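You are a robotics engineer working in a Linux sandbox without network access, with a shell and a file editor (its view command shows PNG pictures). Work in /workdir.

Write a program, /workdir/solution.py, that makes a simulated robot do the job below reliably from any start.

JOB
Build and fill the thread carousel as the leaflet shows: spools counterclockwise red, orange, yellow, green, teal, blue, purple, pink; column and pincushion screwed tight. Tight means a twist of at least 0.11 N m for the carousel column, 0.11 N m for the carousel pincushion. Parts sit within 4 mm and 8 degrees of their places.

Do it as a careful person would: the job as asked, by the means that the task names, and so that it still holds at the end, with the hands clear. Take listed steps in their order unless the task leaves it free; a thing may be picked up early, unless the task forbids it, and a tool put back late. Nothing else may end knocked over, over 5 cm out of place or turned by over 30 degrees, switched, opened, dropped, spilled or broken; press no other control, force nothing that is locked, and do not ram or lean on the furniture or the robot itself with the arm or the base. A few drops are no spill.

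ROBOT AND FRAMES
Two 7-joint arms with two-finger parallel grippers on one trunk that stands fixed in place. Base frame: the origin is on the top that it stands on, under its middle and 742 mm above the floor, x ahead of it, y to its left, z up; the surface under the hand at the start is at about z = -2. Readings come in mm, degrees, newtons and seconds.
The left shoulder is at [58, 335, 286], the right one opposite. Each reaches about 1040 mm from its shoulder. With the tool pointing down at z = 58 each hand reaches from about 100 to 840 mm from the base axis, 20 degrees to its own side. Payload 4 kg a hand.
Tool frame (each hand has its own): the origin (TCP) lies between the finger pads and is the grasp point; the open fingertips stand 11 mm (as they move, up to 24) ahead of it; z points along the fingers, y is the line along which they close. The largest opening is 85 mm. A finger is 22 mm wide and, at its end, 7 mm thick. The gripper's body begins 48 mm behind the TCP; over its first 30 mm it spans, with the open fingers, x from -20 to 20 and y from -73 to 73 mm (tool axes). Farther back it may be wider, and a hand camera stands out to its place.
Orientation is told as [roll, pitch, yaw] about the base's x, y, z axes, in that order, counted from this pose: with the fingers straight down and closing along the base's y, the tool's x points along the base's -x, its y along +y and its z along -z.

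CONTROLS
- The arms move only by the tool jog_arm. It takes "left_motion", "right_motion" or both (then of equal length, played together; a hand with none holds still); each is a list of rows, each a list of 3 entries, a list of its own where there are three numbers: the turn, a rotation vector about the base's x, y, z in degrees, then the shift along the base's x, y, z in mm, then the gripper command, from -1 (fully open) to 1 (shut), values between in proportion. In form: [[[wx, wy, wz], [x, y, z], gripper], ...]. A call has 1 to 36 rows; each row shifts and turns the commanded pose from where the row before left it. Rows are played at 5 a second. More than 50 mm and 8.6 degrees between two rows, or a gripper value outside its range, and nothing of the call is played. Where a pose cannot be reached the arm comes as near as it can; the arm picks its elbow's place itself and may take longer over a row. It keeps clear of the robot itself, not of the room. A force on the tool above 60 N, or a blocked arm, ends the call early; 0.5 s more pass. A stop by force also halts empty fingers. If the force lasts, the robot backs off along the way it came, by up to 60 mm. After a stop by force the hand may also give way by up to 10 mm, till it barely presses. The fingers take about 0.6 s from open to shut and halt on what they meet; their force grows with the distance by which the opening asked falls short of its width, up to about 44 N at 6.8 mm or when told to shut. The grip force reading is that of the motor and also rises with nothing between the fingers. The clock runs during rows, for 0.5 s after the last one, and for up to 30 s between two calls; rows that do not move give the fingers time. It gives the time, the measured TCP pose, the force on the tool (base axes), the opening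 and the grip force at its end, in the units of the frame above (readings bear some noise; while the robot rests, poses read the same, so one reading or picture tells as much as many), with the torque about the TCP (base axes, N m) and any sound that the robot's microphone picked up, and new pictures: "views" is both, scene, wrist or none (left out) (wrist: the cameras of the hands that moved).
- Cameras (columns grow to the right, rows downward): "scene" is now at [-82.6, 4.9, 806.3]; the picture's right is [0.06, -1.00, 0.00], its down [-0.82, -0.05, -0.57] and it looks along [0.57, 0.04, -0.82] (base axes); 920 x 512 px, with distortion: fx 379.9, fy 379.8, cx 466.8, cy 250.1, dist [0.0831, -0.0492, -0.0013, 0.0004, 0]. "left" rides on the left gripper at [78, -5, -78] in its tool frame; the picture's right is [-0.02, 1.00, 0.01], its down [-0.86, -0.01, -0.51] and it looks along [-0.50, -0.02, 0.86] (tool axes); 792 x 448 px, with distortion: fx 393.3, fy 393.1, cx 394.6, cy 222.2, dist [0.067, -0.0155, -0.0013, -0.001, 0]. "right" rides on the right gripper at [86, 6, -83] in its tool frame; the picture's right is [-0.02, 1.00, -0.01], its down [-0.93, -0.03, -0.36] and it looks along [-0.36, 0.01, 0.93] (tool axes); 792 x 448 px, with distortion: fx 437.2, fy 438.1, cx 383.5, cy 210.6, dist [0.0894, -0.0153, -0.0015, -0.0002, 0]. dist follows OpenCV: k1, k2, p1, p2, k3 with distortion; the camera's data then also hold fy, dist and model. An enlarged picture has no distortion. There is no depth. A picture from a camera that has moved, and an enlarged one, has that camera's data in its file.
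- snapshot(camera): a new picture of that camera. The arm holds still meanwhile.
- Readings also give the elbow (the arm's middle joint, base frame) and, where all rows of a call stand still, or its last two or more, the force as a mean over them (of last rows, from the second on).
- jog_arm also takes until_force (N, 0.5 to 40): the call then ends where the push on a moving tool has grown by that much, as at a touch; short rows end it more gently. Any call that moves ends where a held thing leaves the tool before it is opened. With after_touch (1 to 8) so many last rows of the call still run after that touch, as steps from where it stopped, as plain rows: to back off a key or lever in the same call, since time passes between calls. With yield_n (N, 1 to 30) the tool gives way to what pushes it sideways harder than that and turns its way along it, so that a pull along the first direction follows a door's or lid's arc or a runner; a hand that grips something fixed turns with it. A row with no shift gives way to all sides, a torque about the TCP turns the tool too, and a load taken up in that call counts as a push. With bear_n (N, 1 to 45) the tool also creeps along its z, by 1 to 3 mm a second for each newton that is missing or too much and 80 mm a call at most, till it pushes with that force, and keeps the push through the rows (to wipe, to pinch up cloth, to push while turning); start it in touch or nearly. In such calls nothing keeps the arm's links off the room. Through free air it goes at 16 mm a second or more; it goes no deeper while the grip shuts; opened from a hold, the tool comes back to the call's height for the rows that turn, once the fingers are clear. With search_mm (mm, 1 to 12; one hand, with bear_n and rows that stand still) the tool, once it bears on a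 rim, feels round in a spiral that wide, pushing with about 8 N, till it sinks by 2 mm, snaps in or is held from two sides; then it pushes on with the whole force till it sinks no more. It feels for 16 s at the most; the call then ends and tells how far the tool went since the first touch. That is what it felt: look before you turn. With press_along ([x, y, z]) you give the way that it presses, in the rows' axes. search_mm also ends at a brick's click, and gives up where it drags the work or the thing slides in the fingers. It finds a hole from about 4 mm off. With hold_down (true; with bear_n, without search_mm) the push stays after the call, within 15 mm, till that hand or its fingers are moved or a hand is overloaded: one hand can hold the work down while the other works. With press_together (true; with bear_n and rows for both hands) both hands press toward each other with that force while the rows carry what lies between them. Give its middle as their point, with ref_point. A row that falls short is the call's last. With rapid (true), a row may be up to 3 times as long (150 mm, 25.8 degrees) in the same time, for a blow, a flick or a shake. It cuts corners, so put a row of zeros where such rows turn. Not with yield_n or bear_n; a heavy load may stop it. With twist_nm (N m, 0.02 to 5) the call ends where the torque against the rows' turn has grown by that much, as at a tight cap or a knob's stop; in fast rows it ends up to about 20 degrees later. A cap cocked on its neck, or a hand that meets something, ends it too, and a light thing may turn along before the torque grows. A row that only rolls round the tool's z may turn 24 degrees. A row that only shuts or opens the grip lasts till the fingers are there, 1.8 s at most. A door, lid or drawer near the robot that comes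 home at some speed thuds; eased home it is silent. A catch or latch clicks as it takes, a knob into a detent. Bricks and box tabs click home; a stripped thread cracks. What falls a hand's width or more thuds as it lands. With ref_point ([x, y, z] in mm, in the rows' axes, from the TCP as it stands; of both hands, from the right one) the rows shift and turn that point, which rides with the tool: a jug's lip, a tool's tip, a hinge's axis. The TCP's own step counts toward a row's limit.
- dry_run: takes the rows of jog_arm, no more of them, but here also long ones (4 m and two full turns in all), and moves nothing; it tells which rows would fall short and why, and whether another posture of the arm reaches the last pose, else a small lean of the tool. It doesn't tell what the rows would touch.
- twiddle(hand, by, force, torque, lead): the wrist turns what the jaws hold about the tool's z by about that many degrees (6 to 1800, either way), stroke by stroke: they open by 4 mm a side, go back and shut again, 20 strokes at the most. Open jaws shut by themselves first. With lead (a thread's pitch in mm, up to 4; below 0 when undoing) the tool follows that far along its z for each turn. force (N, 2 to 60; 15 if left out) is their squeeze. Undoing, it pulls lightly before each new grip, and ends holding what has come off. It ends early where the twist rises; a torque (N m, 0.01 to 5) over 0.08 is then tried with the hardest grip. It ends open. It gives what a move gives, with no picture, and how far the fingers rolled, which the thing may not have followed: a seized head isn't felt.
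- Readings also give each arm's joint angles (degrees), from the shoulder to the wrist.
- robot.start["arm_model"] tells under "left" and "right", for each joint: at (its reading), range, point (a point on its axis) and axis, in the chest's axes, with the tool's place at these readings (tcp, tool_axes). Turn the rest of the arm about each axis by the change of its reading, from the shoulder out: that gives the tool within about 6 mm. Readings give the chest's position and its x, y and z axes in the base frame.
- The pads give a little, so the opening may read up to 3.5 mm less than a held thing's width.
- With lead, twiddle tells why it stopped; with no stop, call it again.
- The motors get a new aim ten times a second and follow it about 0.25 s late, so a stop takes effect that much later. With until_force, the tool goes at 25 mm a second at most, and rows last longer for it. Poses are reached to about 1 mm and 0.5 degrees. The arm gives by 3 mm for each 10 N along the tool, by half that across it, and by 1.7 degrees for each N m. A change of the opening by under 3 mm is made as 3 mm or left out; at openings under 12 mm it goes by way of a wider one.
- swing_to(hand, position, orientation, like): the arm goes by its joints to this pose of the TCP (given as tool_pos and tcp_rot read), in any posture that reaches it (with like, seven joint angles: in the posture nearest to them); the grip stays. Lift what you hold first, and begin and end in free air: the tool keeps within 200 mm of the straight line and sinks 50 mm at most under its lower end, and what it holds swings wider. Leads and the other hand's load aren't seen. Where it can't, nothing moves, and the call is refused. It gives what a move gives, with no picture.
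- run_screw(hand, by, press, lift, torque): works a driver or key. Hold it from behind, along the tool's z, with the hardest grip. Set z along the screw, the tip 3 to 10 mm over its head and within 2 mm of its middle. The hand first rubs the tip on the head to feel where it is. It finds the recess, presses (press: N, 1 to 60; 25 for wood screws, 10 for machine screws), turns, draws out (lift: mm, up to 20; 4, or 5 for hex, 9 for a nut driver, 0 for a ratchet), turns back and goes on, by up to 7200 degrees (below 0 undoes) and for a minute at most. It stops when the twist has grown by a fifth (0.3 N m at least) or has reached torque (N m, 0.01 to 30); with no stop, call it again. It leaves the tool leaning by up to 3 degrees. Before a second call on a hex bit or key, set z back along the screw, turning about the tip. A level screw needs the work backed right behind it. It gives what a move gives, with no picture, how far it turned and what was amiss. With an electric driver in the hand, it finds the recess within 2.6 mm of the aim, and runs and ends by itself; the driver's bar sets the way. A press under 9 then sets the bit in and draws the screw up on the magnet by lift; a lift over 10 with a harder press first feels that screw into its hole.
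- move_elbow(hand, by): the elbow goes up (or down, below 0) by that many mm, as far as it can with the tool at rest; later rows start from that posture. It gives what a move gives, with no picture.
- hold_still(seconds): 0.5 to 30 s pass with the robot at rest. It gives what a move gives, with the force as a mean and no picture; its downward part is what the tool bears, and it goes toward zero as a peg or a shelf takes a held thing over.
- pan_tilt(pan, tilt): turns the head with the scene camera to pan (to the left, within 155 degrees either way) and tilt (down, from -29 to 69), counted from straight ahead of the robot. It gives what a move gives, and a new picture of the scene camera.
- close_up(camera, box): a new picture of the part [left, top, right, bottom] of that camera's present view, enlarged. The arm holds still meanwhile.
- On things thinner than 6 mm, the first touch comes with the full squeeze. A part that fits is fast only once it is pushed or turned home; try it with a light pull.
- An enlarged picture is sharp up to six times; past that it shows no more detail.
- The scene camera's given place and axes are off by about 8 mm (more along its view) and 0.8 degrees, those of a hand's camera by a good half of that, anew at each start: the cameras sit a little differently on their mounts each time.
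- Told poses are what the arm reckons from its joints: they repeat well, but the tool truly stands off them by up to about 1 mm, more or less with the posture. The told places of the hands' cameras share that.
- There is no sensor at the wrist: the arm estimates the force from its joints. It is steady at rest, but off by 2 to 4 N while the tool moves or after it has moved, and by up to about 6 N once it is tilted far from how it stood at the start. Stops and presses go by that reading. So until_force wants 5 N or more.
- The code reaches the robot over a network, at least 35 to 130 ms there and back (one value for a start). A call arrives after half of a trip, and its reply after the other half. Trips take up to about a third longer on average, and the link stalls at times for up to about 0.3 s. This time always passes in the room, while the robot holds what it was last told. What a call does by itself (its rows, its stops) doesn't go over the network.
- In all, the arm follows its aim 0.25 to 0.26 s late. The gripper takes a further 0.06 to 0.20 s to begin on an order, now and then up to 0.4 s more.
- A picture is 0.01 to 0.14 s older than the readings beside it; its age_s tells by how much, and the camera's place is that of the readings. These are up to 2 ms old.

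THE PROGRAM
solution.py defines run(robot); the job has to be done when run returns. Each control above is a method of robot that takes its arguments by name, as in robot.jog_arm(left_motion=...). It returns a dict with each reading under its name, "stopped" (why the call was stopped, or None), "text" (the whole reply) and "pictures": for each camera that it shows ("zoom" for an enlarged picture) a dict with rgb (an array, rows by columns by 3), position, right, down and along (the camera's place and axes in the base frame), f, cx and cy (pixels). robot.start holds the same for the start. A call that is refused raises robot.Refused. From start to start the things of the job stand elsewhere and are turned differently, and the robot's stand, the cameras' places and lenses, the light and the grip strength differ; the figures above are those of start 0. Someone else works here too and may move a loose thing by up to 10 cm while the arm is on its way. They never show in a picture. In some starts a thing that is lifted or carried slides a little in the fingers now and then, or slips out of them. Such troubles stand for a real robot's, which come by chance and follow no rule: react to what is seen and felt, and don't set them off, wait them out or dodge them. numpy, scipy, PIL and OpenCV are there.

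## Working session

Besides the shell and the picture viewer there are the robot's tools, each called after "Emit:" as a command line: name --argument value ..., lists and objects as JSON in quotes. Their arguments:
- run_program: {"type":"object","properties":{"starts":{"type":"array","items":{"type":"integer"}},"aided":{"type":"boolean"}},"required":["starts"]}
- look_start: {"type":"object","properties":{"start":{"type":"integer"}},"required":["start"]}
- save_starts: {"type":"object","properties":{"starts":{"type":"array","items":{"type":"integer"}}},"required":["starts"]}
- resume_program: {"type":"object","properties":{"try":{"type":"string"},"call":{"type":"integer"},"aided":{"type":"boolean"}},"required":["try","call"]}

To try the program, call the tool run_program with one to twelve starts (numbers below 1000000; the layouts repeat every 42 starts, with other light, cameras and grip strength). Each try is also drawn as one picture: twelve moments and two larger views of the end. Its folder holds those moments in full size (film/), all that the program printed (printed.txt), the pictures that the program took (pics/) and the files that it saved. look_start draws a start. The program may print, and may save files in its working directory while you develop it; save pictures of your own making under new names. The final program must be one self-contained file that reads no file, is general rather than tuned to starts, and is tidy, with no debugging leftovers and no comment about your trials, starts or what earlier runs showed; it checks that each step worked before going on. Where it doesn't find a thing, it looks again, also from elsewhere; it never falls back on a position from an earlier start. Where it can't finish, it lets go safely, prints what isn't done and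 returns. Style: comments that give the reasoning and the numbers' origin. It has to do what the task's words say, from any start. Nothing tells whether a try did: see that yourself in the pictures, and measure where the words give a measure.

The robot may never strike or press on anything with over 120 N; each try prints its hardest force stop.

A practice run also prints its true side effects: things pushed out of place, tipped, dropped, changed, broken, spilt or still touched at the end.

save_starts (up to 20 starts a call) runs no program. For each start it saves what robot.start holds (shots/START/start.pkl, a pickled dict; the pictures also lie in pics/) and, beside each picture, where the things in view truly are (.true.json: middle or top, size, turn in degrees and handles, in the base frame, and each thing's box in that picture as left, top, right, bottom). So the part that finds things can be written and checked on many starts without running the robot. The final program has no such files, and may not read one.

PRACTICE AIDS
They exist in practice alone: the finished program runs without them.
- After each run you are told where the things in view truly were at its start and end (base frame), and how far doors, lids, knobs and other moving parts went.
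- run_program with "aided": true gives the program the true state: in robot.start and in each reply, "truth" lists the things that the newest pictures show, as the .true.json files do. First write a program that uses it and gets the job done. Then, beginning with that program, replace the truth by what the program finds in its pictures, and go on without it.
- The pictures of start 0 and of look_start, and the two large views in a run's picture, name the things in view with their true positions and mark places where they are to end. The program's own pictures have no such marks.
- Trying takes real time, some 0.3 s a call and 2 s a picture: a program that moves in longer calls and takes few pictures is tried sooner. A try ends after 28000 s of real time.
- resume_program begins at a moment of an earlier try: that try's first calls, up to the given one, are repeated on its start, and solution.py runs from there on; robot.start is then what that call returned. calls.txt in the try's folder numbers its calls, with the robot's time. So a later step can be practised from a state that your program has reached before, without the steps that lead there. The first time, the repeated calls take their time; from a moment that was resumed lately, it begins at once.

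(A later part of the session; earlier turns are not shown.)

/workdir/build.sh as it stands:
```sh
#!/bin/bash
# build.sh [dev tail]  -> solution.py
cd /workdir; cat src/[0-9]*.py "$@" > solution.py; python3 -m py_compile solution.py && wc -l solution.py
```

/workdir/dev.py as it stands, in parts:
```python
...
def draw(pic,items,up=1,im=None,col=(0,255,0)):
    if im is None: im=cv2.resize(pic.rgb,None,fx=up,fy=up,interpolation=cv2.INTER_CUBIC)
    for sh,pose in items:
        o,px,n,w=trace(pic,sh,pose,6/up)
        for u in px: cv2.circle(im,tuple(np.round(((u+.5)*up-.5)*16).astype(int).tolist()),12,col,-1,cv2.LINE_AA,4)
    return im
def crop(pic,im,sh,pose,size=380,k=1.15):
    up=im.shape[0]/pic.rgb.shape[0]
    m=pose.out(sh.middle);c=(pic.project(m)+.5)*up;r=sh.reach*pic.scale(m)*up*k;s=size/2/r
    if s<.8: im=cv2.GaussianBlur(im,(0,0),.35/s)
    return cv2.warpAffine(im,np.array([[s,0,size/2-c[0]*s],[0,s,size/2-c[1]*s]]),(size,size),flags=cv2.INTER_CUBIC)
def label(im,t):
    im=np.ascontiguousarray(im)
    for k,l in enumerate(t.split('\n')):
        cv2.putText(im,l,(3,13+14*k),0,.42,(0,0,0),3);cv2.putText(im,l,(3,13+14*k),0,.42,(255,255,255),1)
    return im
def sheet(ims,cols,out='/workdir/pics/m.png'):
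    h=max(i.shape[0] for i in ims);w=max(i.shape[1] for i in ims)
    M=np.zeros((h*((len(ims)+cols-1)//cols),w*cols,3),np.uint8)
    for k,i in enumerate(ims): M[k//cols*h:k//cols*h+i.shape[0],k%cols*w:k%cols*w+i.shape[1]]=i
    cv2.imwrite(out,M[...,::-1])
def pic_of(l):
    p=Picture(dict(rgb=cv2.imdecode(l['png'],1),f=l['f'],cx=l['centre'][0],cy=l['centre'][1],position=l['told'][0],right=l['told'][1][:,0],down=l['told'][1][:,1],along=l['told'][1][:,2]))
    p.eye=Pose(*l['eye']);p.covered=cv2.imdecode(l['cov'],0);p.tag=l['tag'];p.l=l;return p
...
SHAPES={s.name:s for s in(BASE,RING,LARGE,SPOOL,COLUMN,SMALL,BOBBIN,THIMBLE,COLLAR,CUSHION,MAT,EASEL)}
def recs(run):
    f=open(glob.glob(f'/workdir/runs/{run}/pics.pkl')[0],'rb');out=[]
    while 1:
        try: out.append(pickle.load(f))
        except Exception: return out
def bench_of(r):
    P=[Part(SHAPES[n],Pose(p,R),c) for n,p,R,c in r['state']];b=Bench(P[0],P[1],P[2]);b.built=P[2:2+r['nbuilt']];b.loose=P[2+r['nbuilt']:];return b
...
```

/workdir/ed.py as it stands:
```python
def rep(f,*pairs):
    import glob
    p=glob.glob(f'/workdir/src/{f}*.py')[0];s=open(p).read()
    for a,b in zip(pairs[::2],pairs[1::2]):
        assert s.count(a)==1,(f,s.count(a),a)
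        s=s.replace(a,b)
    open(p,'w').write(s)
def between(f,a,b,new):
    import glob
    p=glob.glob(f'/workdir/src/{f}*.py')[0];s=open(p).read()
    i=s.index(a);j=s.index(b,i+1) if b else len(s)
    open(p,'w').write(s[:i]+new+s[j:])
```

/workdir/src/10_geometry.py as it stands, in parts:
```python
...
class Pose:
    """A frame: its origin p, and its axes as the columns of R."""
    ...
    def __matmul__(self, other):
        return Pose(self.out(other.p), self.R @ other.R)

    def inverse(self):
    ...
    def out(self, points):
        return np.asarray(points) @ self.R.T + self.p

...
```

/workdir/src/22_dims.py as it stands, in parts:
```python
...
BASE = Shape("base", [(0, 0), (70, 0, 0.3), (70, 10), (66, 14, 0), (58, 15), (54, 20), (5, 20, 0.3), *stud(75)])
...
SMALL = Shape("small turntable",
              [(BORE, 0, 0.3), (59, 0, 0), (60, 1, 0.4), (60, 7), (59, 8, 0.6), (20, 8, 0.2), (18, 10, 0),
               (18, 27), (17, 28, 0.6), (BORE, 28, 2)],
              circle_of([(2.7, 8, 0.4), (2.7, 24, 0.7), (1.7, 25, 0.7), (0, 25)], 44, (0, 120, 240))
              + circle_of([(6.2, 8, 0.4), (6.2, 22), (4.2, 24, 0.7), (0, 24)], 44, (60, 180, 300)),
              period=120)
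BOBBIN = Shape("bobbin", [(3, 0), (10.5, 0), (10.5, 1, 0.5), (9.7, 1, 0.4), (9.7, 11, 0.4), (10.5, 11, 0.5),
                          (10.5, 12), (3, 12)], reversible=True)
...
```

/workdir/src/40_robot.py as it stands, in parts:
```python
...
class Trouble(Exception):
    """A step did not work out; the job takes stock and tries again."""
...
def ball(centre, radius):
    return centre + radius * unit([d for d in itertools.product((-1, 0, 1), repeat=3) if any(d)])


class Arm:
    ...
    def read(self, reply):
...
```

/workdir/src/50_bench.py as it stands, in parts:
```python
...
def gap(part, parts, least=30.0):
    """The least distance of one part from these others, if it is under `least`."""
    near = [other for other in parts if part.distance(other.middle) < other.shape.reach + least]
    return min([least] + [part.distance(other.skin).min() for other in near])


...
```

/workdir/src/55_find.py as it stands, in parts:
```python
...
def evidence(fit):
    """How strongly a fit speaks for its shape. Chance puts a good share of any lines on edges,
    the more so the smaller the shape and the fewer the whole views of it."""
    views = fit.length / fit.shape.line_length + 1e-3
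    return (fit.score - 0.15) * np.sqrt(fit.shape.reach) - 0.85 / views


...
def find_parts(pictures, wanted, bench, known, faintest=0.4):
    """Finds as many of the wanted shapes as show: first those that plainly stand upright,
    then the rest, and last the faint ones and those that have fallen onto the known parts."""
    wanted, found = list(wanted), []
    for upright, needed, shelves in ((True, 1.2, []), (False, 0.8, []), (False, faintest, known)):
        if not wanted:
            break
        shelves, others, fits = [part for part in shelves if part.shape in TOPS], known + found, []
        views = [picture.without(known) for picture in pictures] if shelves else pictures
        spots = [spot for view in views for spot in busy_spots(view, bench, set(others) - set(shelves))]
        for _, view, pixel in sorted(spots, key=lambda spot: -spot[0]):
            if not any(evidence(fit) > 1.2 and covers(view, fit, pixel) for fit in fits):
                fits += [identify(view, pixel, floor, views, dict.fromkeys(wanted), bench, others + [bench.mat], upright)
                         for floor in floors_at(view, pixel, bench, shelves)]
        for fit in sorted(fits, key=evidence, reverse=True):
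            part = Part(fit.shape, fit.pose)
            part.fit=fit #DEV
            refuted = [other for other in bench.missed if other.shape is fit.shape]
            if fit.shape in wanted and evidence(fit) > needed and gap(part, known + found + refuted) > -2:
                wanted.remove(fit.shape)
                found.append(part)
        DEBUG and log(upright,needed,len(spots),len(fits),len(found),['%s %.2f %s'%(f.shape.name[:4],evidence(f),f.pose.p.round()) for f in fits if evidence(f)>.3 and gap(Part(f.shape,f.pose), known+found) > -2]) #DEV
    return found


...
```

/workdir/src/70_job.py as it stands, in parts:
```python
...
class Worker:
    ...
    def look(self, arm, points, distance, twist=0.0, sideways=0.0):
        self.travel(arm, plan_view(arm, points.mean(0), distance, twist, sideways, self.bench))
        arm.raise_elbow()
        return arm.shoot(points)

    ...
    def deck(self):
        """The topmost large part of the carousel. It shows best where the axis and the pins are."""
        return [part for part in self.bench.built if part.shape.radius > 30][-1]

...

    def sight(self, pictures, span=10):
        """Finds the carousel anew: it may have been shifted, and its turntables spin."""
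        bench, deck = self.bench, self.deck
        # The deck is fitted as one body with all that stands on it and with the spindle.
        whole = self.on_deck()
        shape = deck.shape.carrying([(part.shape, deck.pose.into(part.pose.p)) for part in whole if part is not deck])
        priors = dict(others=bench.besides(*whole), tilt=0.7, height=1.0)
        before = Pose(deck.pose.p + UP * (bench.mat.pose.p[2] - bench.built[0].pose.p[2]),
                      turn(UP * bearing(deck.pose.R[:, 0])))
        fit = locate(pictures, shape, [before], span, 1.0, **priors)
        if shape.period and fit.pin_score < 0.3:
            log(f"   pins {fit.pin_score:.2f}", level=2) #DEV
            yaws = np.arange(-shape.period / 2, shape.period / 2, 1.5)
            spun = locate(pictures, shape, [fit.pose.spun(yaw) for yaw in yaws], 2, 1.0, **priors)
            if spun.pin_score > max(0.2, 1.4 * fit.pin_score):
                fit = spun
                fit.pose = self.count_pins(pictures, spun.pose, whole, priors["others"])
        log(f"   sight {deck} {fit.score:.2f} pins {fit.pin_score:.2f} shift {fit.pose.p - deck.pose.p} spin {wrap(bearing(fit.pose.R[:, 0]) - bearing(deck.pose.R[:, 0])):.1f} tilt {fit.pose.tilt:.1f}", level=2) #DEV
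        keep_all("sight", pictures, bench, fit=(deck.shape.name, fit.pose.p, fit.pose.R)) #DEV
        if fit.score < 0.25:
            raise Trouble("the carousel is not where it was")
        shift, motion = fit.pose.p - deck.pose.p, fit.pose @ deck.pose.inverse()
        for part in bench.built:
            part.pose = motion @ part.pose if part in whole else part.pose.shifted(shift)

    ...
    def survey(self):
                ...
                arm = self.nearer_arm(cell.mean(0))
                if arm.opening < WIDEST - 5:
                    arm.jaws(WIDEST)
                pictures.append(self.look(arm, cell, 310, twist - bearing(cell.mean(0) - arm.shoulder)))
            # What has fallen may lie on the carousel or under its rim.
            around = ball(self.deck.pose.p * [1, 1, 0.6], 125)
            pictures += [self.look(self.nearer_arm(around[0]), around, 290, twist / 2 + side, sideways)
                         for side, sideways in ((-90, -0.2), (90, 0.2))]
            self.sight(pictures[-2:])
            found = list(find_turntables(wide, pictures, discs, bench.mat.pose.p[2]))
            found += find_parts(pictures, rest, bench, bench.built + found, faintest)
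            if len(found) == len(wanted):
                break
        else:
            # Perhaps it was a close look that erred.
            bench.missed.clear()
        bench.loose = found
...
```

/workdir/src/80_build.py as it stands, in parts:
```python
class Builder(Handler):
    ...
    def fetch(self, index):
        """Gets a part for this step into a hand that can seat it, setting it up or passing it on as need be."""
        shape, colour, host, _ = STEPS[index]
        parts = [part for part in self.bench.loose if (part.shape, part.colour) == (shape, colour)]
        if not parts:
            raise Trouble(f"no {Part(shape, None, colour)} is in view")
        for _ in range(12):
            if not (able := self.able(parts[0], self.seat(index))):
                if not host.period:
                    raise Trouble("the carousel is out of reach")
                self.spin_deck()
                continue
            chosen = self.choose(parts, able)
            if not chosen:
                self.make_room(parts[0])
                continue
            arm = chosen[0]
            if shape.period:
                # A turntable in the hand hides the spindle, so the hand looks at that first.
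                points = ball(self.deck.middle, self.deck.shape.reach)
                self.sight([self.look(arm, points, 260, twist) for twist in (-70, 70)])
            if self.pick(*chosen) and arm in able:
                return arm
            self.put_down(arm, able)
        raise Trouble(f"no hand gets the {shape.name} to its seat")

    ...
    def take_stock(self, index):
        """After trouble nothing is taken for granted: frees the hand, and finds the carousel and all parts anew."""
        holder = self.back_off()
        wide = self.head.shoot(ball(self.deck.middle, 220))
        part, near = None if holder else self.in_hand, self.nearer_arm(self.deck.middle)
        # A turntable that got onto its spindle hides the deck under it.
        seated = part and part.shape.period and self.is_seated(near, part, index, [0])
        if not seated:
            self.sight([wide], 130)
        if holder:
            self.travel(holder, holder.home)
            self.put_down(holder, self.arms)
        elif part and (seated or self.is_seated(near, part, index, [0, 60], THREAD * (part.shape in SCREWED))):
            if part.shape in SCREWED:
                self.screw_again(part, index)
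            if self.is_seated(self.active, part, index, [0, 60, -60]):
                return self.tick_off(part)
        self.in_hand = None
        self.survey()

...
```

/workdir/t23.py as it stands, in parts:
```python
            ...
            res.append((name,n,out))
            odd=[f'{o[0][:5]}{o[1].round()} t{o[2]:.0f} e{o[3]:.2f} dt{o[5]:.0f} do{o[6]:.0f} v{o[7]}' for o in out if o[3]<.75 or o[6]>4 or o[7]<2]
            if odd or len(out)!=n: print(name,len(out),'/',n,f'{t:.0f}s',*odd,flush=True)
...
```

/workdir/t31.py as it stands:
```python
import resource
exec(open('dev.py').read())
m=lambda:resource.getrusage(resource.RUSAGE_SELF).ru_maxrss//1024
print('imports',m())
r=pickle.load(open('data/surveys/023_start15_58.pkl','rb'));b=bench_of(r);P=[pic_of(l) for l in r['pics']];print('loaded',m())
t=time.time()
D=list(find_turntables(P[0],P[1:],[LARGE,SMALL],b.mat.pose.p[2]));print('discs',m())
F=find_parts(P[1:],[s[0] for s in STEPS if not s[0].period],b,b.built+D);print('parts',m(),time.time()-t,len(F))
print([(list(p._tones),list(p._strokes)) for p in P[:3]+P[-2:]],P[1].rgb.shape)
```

```bash
cd /workdir; grep -A22 "^\[706" runs/024_start43/log.txt | cut -c1-150 | head -24; cat > t32.py <<'EOF'
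exec(open('dev.py').read())
ims=[]
for run,ns in (('024_start43',(725,726,727,728,729,739,742)),('024_start57',(121,122,123,124,125))):
    R=[r for r in recs(run) if r['n'] in ns and r['tag'] in('sight','seated')]
    for r in R[-3:]:
        p=pic_of(r['pics'][0]);sh=SHAPES[r['fit'][0]];po=Pose(*r['fit'][1:])
        ims.append(label(crop(p,draw(p,[(sh,po)],2),sh,po,400,1.7),f"{run} {r['n']} {r['tag']}"))
sheet(ims,3)
EOF
python3 t32.py
```

```text
[706 1560s]    pins 0.24
[706 1560s]    sight small turntable 0.42 pins 0.24 shift [ 0.   0.3 -0.1] spin -0.4 tilt 0.1
[706 1560s] survey 6 / 6 14  margin 0
[706 1560s] checkpoint 14
[708 1580s] inspect bobbin 0.69 moved [-0.6 -0.5  0. ] tilt 0
[711 1590s] pick bobbin right cost 12.5 open 35 score 0.59 moved [-0.1  1.1  0.3]
[713 1595s]    grip 20.9 at [ 0.6 -0.1 -0.1] F [-0.2 -1.   0.1]
[715 1596s]    gauge 0.67 foot [ 0.9  0.1 28.1] change [ 0.1 -0.4 -0.1] lean [ 0.4 10. ]
[715 1596s] put down bobbin at [ 448.7 -139.7    3.7] tilt 0 tool [-0.1  0.1 -1. ]
[717 1602s]    at [-0.2  0.3  0.3] F [ 1.2  0.  -1.1] joints [ 25.1  41.6   9.5 106.  -25.4  39.3 -50.3]
[721 1609s] inspect bobbin 0.75 moved [ 0.4 -0.7 -0.6] tilt 0
[724 1612s] pick bobbin right cost 0.6 open 35 score 0.73 moved [0.1 0.2 0.4]
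[726 1617s]    grip 20.9 at [-0.2  0.2  0.3] F [ 0.5 -1.  -0.8]
[729 1622s]    pins 0.16
[729 1622s]    sight small turntable 0.39 pins 0.16 shift [-0.4 -0.1  0.3] spin -0.8 tilt 0.1
[730 1622s]    gauge 0.68 foot [ 0.3  0.8 26.5] change [ 0.3  0.4 -0.6] lean [-0.4  0.2]
[734 1628s]    over [-0.1  0.2 19.4] F [-1.6 -0.3  0.2]
[735 1630s]    ! jog_arm stopped in row 8 (right hand): the force on the tool changed by as much as was asked; the commanded pose now lies on the row'
[736 1632s]    ! jog_arm stopped in row 6 (right hand): the force on the tool changed by as much as was asked; the commanded pose now lies on the row'
[736 1632s]    down [ 0.2  0.4 14.4] F [ 0.6 -0.5  0.8]
[736 1632s] JAM bobbin 14.4
[739 1635s]    pins 0.03
[739 1635s]    sight small turntable 0.10 pins 0.03 shift [3.7 5.2 9.5] spin 0.3 tilt 0.4
[739 1635s] TROUBLE the carousel is not where it was
```

View /workdir/pics/m.png

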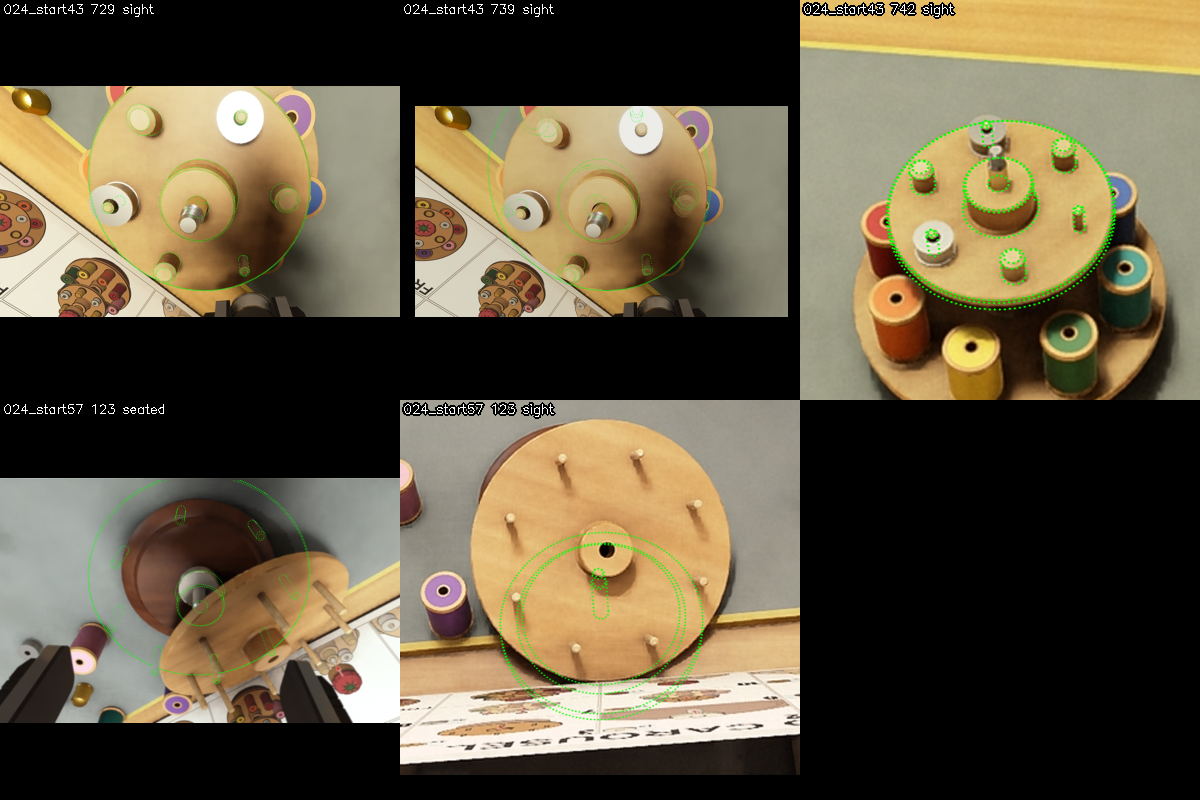

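```bash
cd /workdir; cat > t32.py <<'EOF'
exec(open('dev.py').read())
for r in recs('024_start43'):
    if r['tag']=='sight' and r['n']>500:
        b=bench_of(r);print(r['n'],b.mat.pose.p[2].round(1),[(p.shape.name[:4],p.pose.p.round(1).tolist(),round(p.pose.tilt,1)) for p in b.built if p.shape in(BASE,SMALL,BOBBIN)])
EOF
python3 t32.py | sed 's/np.float64//g' | cut -c1-230; grep "sight small" runs/024_start43/log.txt | cut -c1-100 | head -20
```

```text
515 3.4 [('base', [425.1, 60.6, 4.9], (0.1))]
524 3.4 [('base', [425.2, 60.9, 4.8], (0.2))]
552 3.4 [('base', [424.9, 60.7, 4.1], (0.3)), ('smal', [424.5, 60.2, 117.1], (0.3))]
554 3.4 [('base', [425.3, 60.9, 3.5], (0.2)), ('smal', [424.9, 60.8, 116.5], (0.2))]
556 3.4 [('base', [424.4, 60.4, 3.3], (0.1)), ('smal', [424.5, 60.1, 116.3], (0.1))]
583 3.4 [('base', [424.0, 60.2, 3.3], (0.3)), ('smal', [424.5, 60.3, 116.3], (0.3))]
593 3.4 [('base', [424.9, 60.0, 3.7], (0.2)), ('smal', [424.7, 60.4, 116.7], (0.2))]
602 3.4 [('base', [423.8, 60.2, 3.7], (0.2)), ('smal', [424.1, 60.2, 116.7], (0.2))]
614 3.4 [('base', [423.9, 60.3, 3.8], (0.1)), ('smal', [424.0, 60.3, 116.8], (0.1)), ('bobb', [467.2, 68.9, 124.7], (0.1))]
616 3.4 [('base', [425.3, 61.0, 3.5], (0.2)), ('smal', [424.9, 60.9, 116.5], (0.2)), ('bobb', [468.1, 69.4, 124.6], (0.2))]
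618 3.4 [('base', [424.4, 60.4, 3.2], (0.2)), ('smal', [424.5, 60.0, 116.3], (0.2)), ('bobb', [467.6, 68.5, 124.2], (0.2))]
644 3.4 [('base', [424.5, 60.7, 3.2], (0.1)), ('smal', [424.5, 60.5, 116.2], (0.1)), ('bobb', [467.6, 69.0, 124.2], (0.1))]
655 3.4 [('base', [424.1, 60.8, 3.6], (0.1)), ('smal', [424.2, 60.8, 116.7], (0.1)), ('bobb', [467.3, 69.5, 124.6], (0.1))]
664 3.4 [('base', [424.5, 60.1, 3.1], (0.0)), ('smal', [424.5, 60.1, 116.3], (0.0)), ('bobb', [467.6, 68.6, 124.3], (0.0))]
676 3.4 [('base', [425.2, 59.4, 2.8], (0.2)), ('smal', [424.8, 59.6, 116.1], (0.2)), ('bobb', [467.8, 68.2, 124.3], (0.2)), ('bobb', [395.8, 92.8, 124.0], (0.2))]
678 3.4 [('base', [425.4, 60.7, 3.1], (0.2)), ('smal', [425.1, 60.6, 116.8], (0.2)), ('bobb', [467.9, 69.3, 124.9], (0.2)), ('bobb', [396.1, 93.9, 124.7], (0.2))]
680 3.4 [('base', [424.6, 60.4, 2.2], (0.3)), ('smal', [424.7, 59.9, 116.4], (0.3)), ('bobb', [467.4, 68.6, 124.5], (0.3)), ('bobb', [396.0, 93.4, 124.7], (0.3))]
706 3.4 [('base', [424.1, 60.2, 1.4], (0.4)), ('smal', [424.9, 60.3, 116.8], (0.4)), ('bobb', [467.2, 68.9, 124.7], (0.4)), ('bobb', [396.6, 94.5, 125.2], (0.4))]
729 3.4 [('base', [425.1, 60.4, -1.3], (0.1)), ('smal', [424.9, 60.6, 116.7], (0.1)), ('bobb', [466.2, 69.4, 125.1], (0.1)), ('bobb', [397.1, 95.8, 125.0], (0.1))]
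739 3.4 [('base', [424.6, 60.7, -6.2], (0.1)), ('smal', [424.6, 60.5, 117.0], (0.1)), ('bobb', [464.1, 69.7, 125.8], (0.1)), ('bobb', [397.7, 97.7, 125.8], (0.1))]
742 3.4 [('base', [424.6, 60.7, -6.2], (0.1)), ('smal', [424.6, 60.5, 117.0], (0.1)), ('bobb', [464.1, 69.7, 125.8], (0.1)), ('bobb', [397.7, 97.7, 125.8], (0.1))]
774 3.4 [('base', [416.2, 60.2, -7.7], (0.4)), ('smal', [417.1, 60.4, 126.6], (0.4)), ('bobb', [453.3, 70.7, 135.9], (0.4)), ('bobb', [392.0, 102.2, 136.3], (0.4))]
777 3.4 [('base', [416.2, 60.2, -7.7], (0.4)), ('smal', [417.1, 60.4, 126.6], (0.4)), ('bobb', [453.3, 70.7, 135.9], (0.4)), ('bobb', [392.0, 102.2, 136.3], (0.4))]
801 3.4 [('base', [408.1, 58.9, -22.3], (0.2)), ('smal', [408.6, 59.3, 137.3], (0.2)), ('bobb', [438.8, 71.3, 148.5], (0.2)), ('bobb', [387.0, 112.4, 148.7], (0.2))]
[552 1250s]    sight small turntable 0.52 pins 0.37 shift [ 0.5  0.5 -0.6] spin 0.1 tilt 0.2
[554 1255s]    sight small turntable 0.48 pins 0.33 shift [-0.4 -0.6 -0.2] spin -0.0 tilt 0.1
[556 1258s]    sight small turntable 0.44 pins 0.36 shift [0.  0.2 0.1] spin -0.2 tilt 0.3
[583 1304s]    sight small turntable 0.49 pins 0.32 shift [0.1 0.1 0.4] spin 0.2 tilt 0.2
[593 1334s]    sight small turntable 0.50 pins 0.33 shift [-0.6 -0.2 -0.1] spin -0.2 tilt 0.2
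[602 1345s]    sight small turntable 0.49 pins 0.26 shift [-0.   0.1  0.1] spin -0.4 tilt 0.1
[614 1371s]    sight small turntable 0.51 pins 0.39 shift [ 0.9  0.6 -0.3] spin -0.1 tilt 0.2
[616 1376s]    sight small turntable 0.51 pins 0.38 shift [-0.4 -0.9 -0.2] spin -0.0 tilt 0.2
[618 1379s]    sight small turntable 0.45 pins 0.33 shift [-0.   0.5 -0. ] spin -0.1 tilt 0.1
[644 1422s]    sight small turntable 0.49 pins 0.37 shift [-0.3  0.3  0.5] spin 0.3 tilt 0.1
[655 1468s]    sight small turntable 0.45 pins 0.30 shift [ 0.3 -0.7 -0.4] spin -0.2 tilt 0.0
[664 1480s]    sight small turntable 0.49 pins 0.40 shift [ 0.3 -0.5 -0.2] spin 0.0 tilt 0.2
[676 1507s]    sight small turntable 0.52 pins 0.46 shift [0.3 1.1 0.7] spin 0.1 tilt 0.2
[678 1512s]    sight small turntable 0.48 pins 0.41 shift [-0.3 -0.7 -0.4] spin -0.2 tilt 0.3
[680 1516s]    sight small turntable 0.45 pins 0.36 shift [0.2 0.4 0.4] spin -0.5 tilt 0.4
[706 1560s]    sight small turntable 0.42 pins 0.24 shift [ 0.   0.3 -0.1] spin -0.4 tilt 0.1
[729 1622s]    sight small turntable 0.39 pins 0.16 shift [-0.4 -0.1  0.3] spin -0.8 tilt 0.1
[739 1635s]    sight small turntable 0.10 pins 0.03 shift [3.7 5.2 9.5] spin 0.3 tilt 0.4
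[742 1645s]    sight small turntable 0.26 pins 0.19 shift [-7.4 -0.1  9.6] spin -1.5 tilt 0.4
[774 1700s]    sight small turntable 0.07 pins 0.03 shift [13.3 -8.2 10.9] spin 0.2 tilt 0.6
```

```bash
cd /workdir; grep -h "   sight" runs/0{19,20,23}_*/log.txt | sed -E 's/.*sight (.*) ([0-9.]+) pins.*/\2 \1/' | sort -n | head -8 | tr '\n' ';'; cat > e8.py <<'EOF'
from ed import *
rep('10','''        return Pose(self.out(other.p), self.R @ other.R)
''','''        R = self.R @ other.R
        # Squaring the axes up keeps rounding errors from growing along chains of poses.
        return Pose(self.out(other.p), 1.5 * R - 0.5 * R @ R.T @ R)
''')
rep('70','''    def sight(self, pictures, span=10):
        """Finds the carousel anew: it may have been shifted, and its turntables spin."""
''','''    def sight(self, pictures, span=10, maybe_hidden=False):
        """Finds the carousel anew: it may have been shifted, and its turntables spin."""
''','''        if fit.score < 0.25:
            raise Trouble("the carousel''','''        if fit.score < 0.28:
            if maybe_hidden:
                return
            raise Trouble("the carousel''','self.sight(pictures[-2:])','self.sight(pictures[-2:], maybe_hidden=True)')
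rep('80','''            arm = chosen[0]
            if shape.period:
                # A turntable in the hand hides the spindle, so the hand looks at that first.
                points = ball(self.deck.middle, self.deck.shape.reach)
                self.sight([self.look(arm, points, 260, twist) for twist in (-70, 70)])
''','''            arm, part, _ = chosen
            if shape.period:
                # A turntable in the hand hides the spindle, so the hand looks at that first.
                points = ball(self.deck.middle, self.deck.shape.reach)
                self.sight([self.look(arm, points, 260, twist) for twist in (-70, 70)],
                           maybe_hidden=gap(part, self.bench.built) < 3)
''','self.sight([wide], 130)','self.sight([wide], 130, maybe_hidden=True)')
rep('55','((True, 1.2, []), (False, 0.8, [])','((True, 1.0, []), (False, 0.55, [])','evidence(fit) > 1.2 and covers','evidence(fit) > 1.0 and covers')
EOF
python3 e8.py; export OMP_NUM_THREADS=1 OPENBLAS_NUM_THREADS=1; python3 t31.py | head -6; sed -i 's/o\[3\]<.75 or o\[6\]>4 or o\[7\]<2/o[3]<.6 or o[6]>3/' t23.py; timeout 550 python3 t23.py sv_c '02*'
```

```text
0.26 small turntable;0.35 small turntable;0.36 small turntable;0.37 small turntable;0.37 small turntable;0.38 small turntable;0.38 small turntable;0.38 small turntable;imports 99
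loaded 125
   large turntable 0.58 [ 445.06 -271.06    2.89] tilt 0
   small turntable 0.45 [396.24 383.76   1.8 ] tilt 0
discs 174
parts 259 46.934364795684814 18
020_start14_59 17 / 18 26s
023_start0_59 18 / 18 28s spool[314. 162.  21.] t0 e1.91 dt10 do11 v2
023_start15_275 12 / 12 18s thimb[275. 362.   2.] t89 e0.84 dt161 do160 v2
023_start15_505 4 / 4 7s thimb[275. 362.   2.] t89 e0.84 dt263 do263 v2
023_start15_58 18 / 18 45s thimb[275. 363.   1.] t88 e0.79 dt161 do430 v2 thimb[383. 244.  13.] t0 e1.23 dt1 do347 v3
023_start18_473 4 / 4 6s thimb[675.  10.   5.] t179 e1.09 dt1 do255 v2
023_start18_571 3 / 3 6s thimb[674.  10.   5.] t174 e1.10 dt1 do282 v3
023_start18_58 18 / 18 26s thimb[626.   2.  15.] t0 e1.13 dt0 do210 v3
023_start3_139 18 / 18 67s beari[489.  59.  33.] t0 e2.07 dt1 do99 v3
bearing ring 21 [1.1  1.26 1.55 1.72]
spool 200 [1.26 1.61 1.96 2.17]
column 28 [1.92 1.96 2.03 2.16]
bobbin 86 [0.61 0.75 0.93 1.08]
thimble 97 [0.67 0.86 1.18 1.33]
collar 35 [0.69 0.85 1.06 1.24]
pincushion 35 [1.22 1.4  1.52 1.68]
```

```bash
cd /workdir
./build.sh devlib.py tail_drop.py; (while true; do free -m | awk 'NR==2{print $3}'; sleep 20; done > mem.log 2>/dev/null &)
```

```text
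1946 solution.py
```

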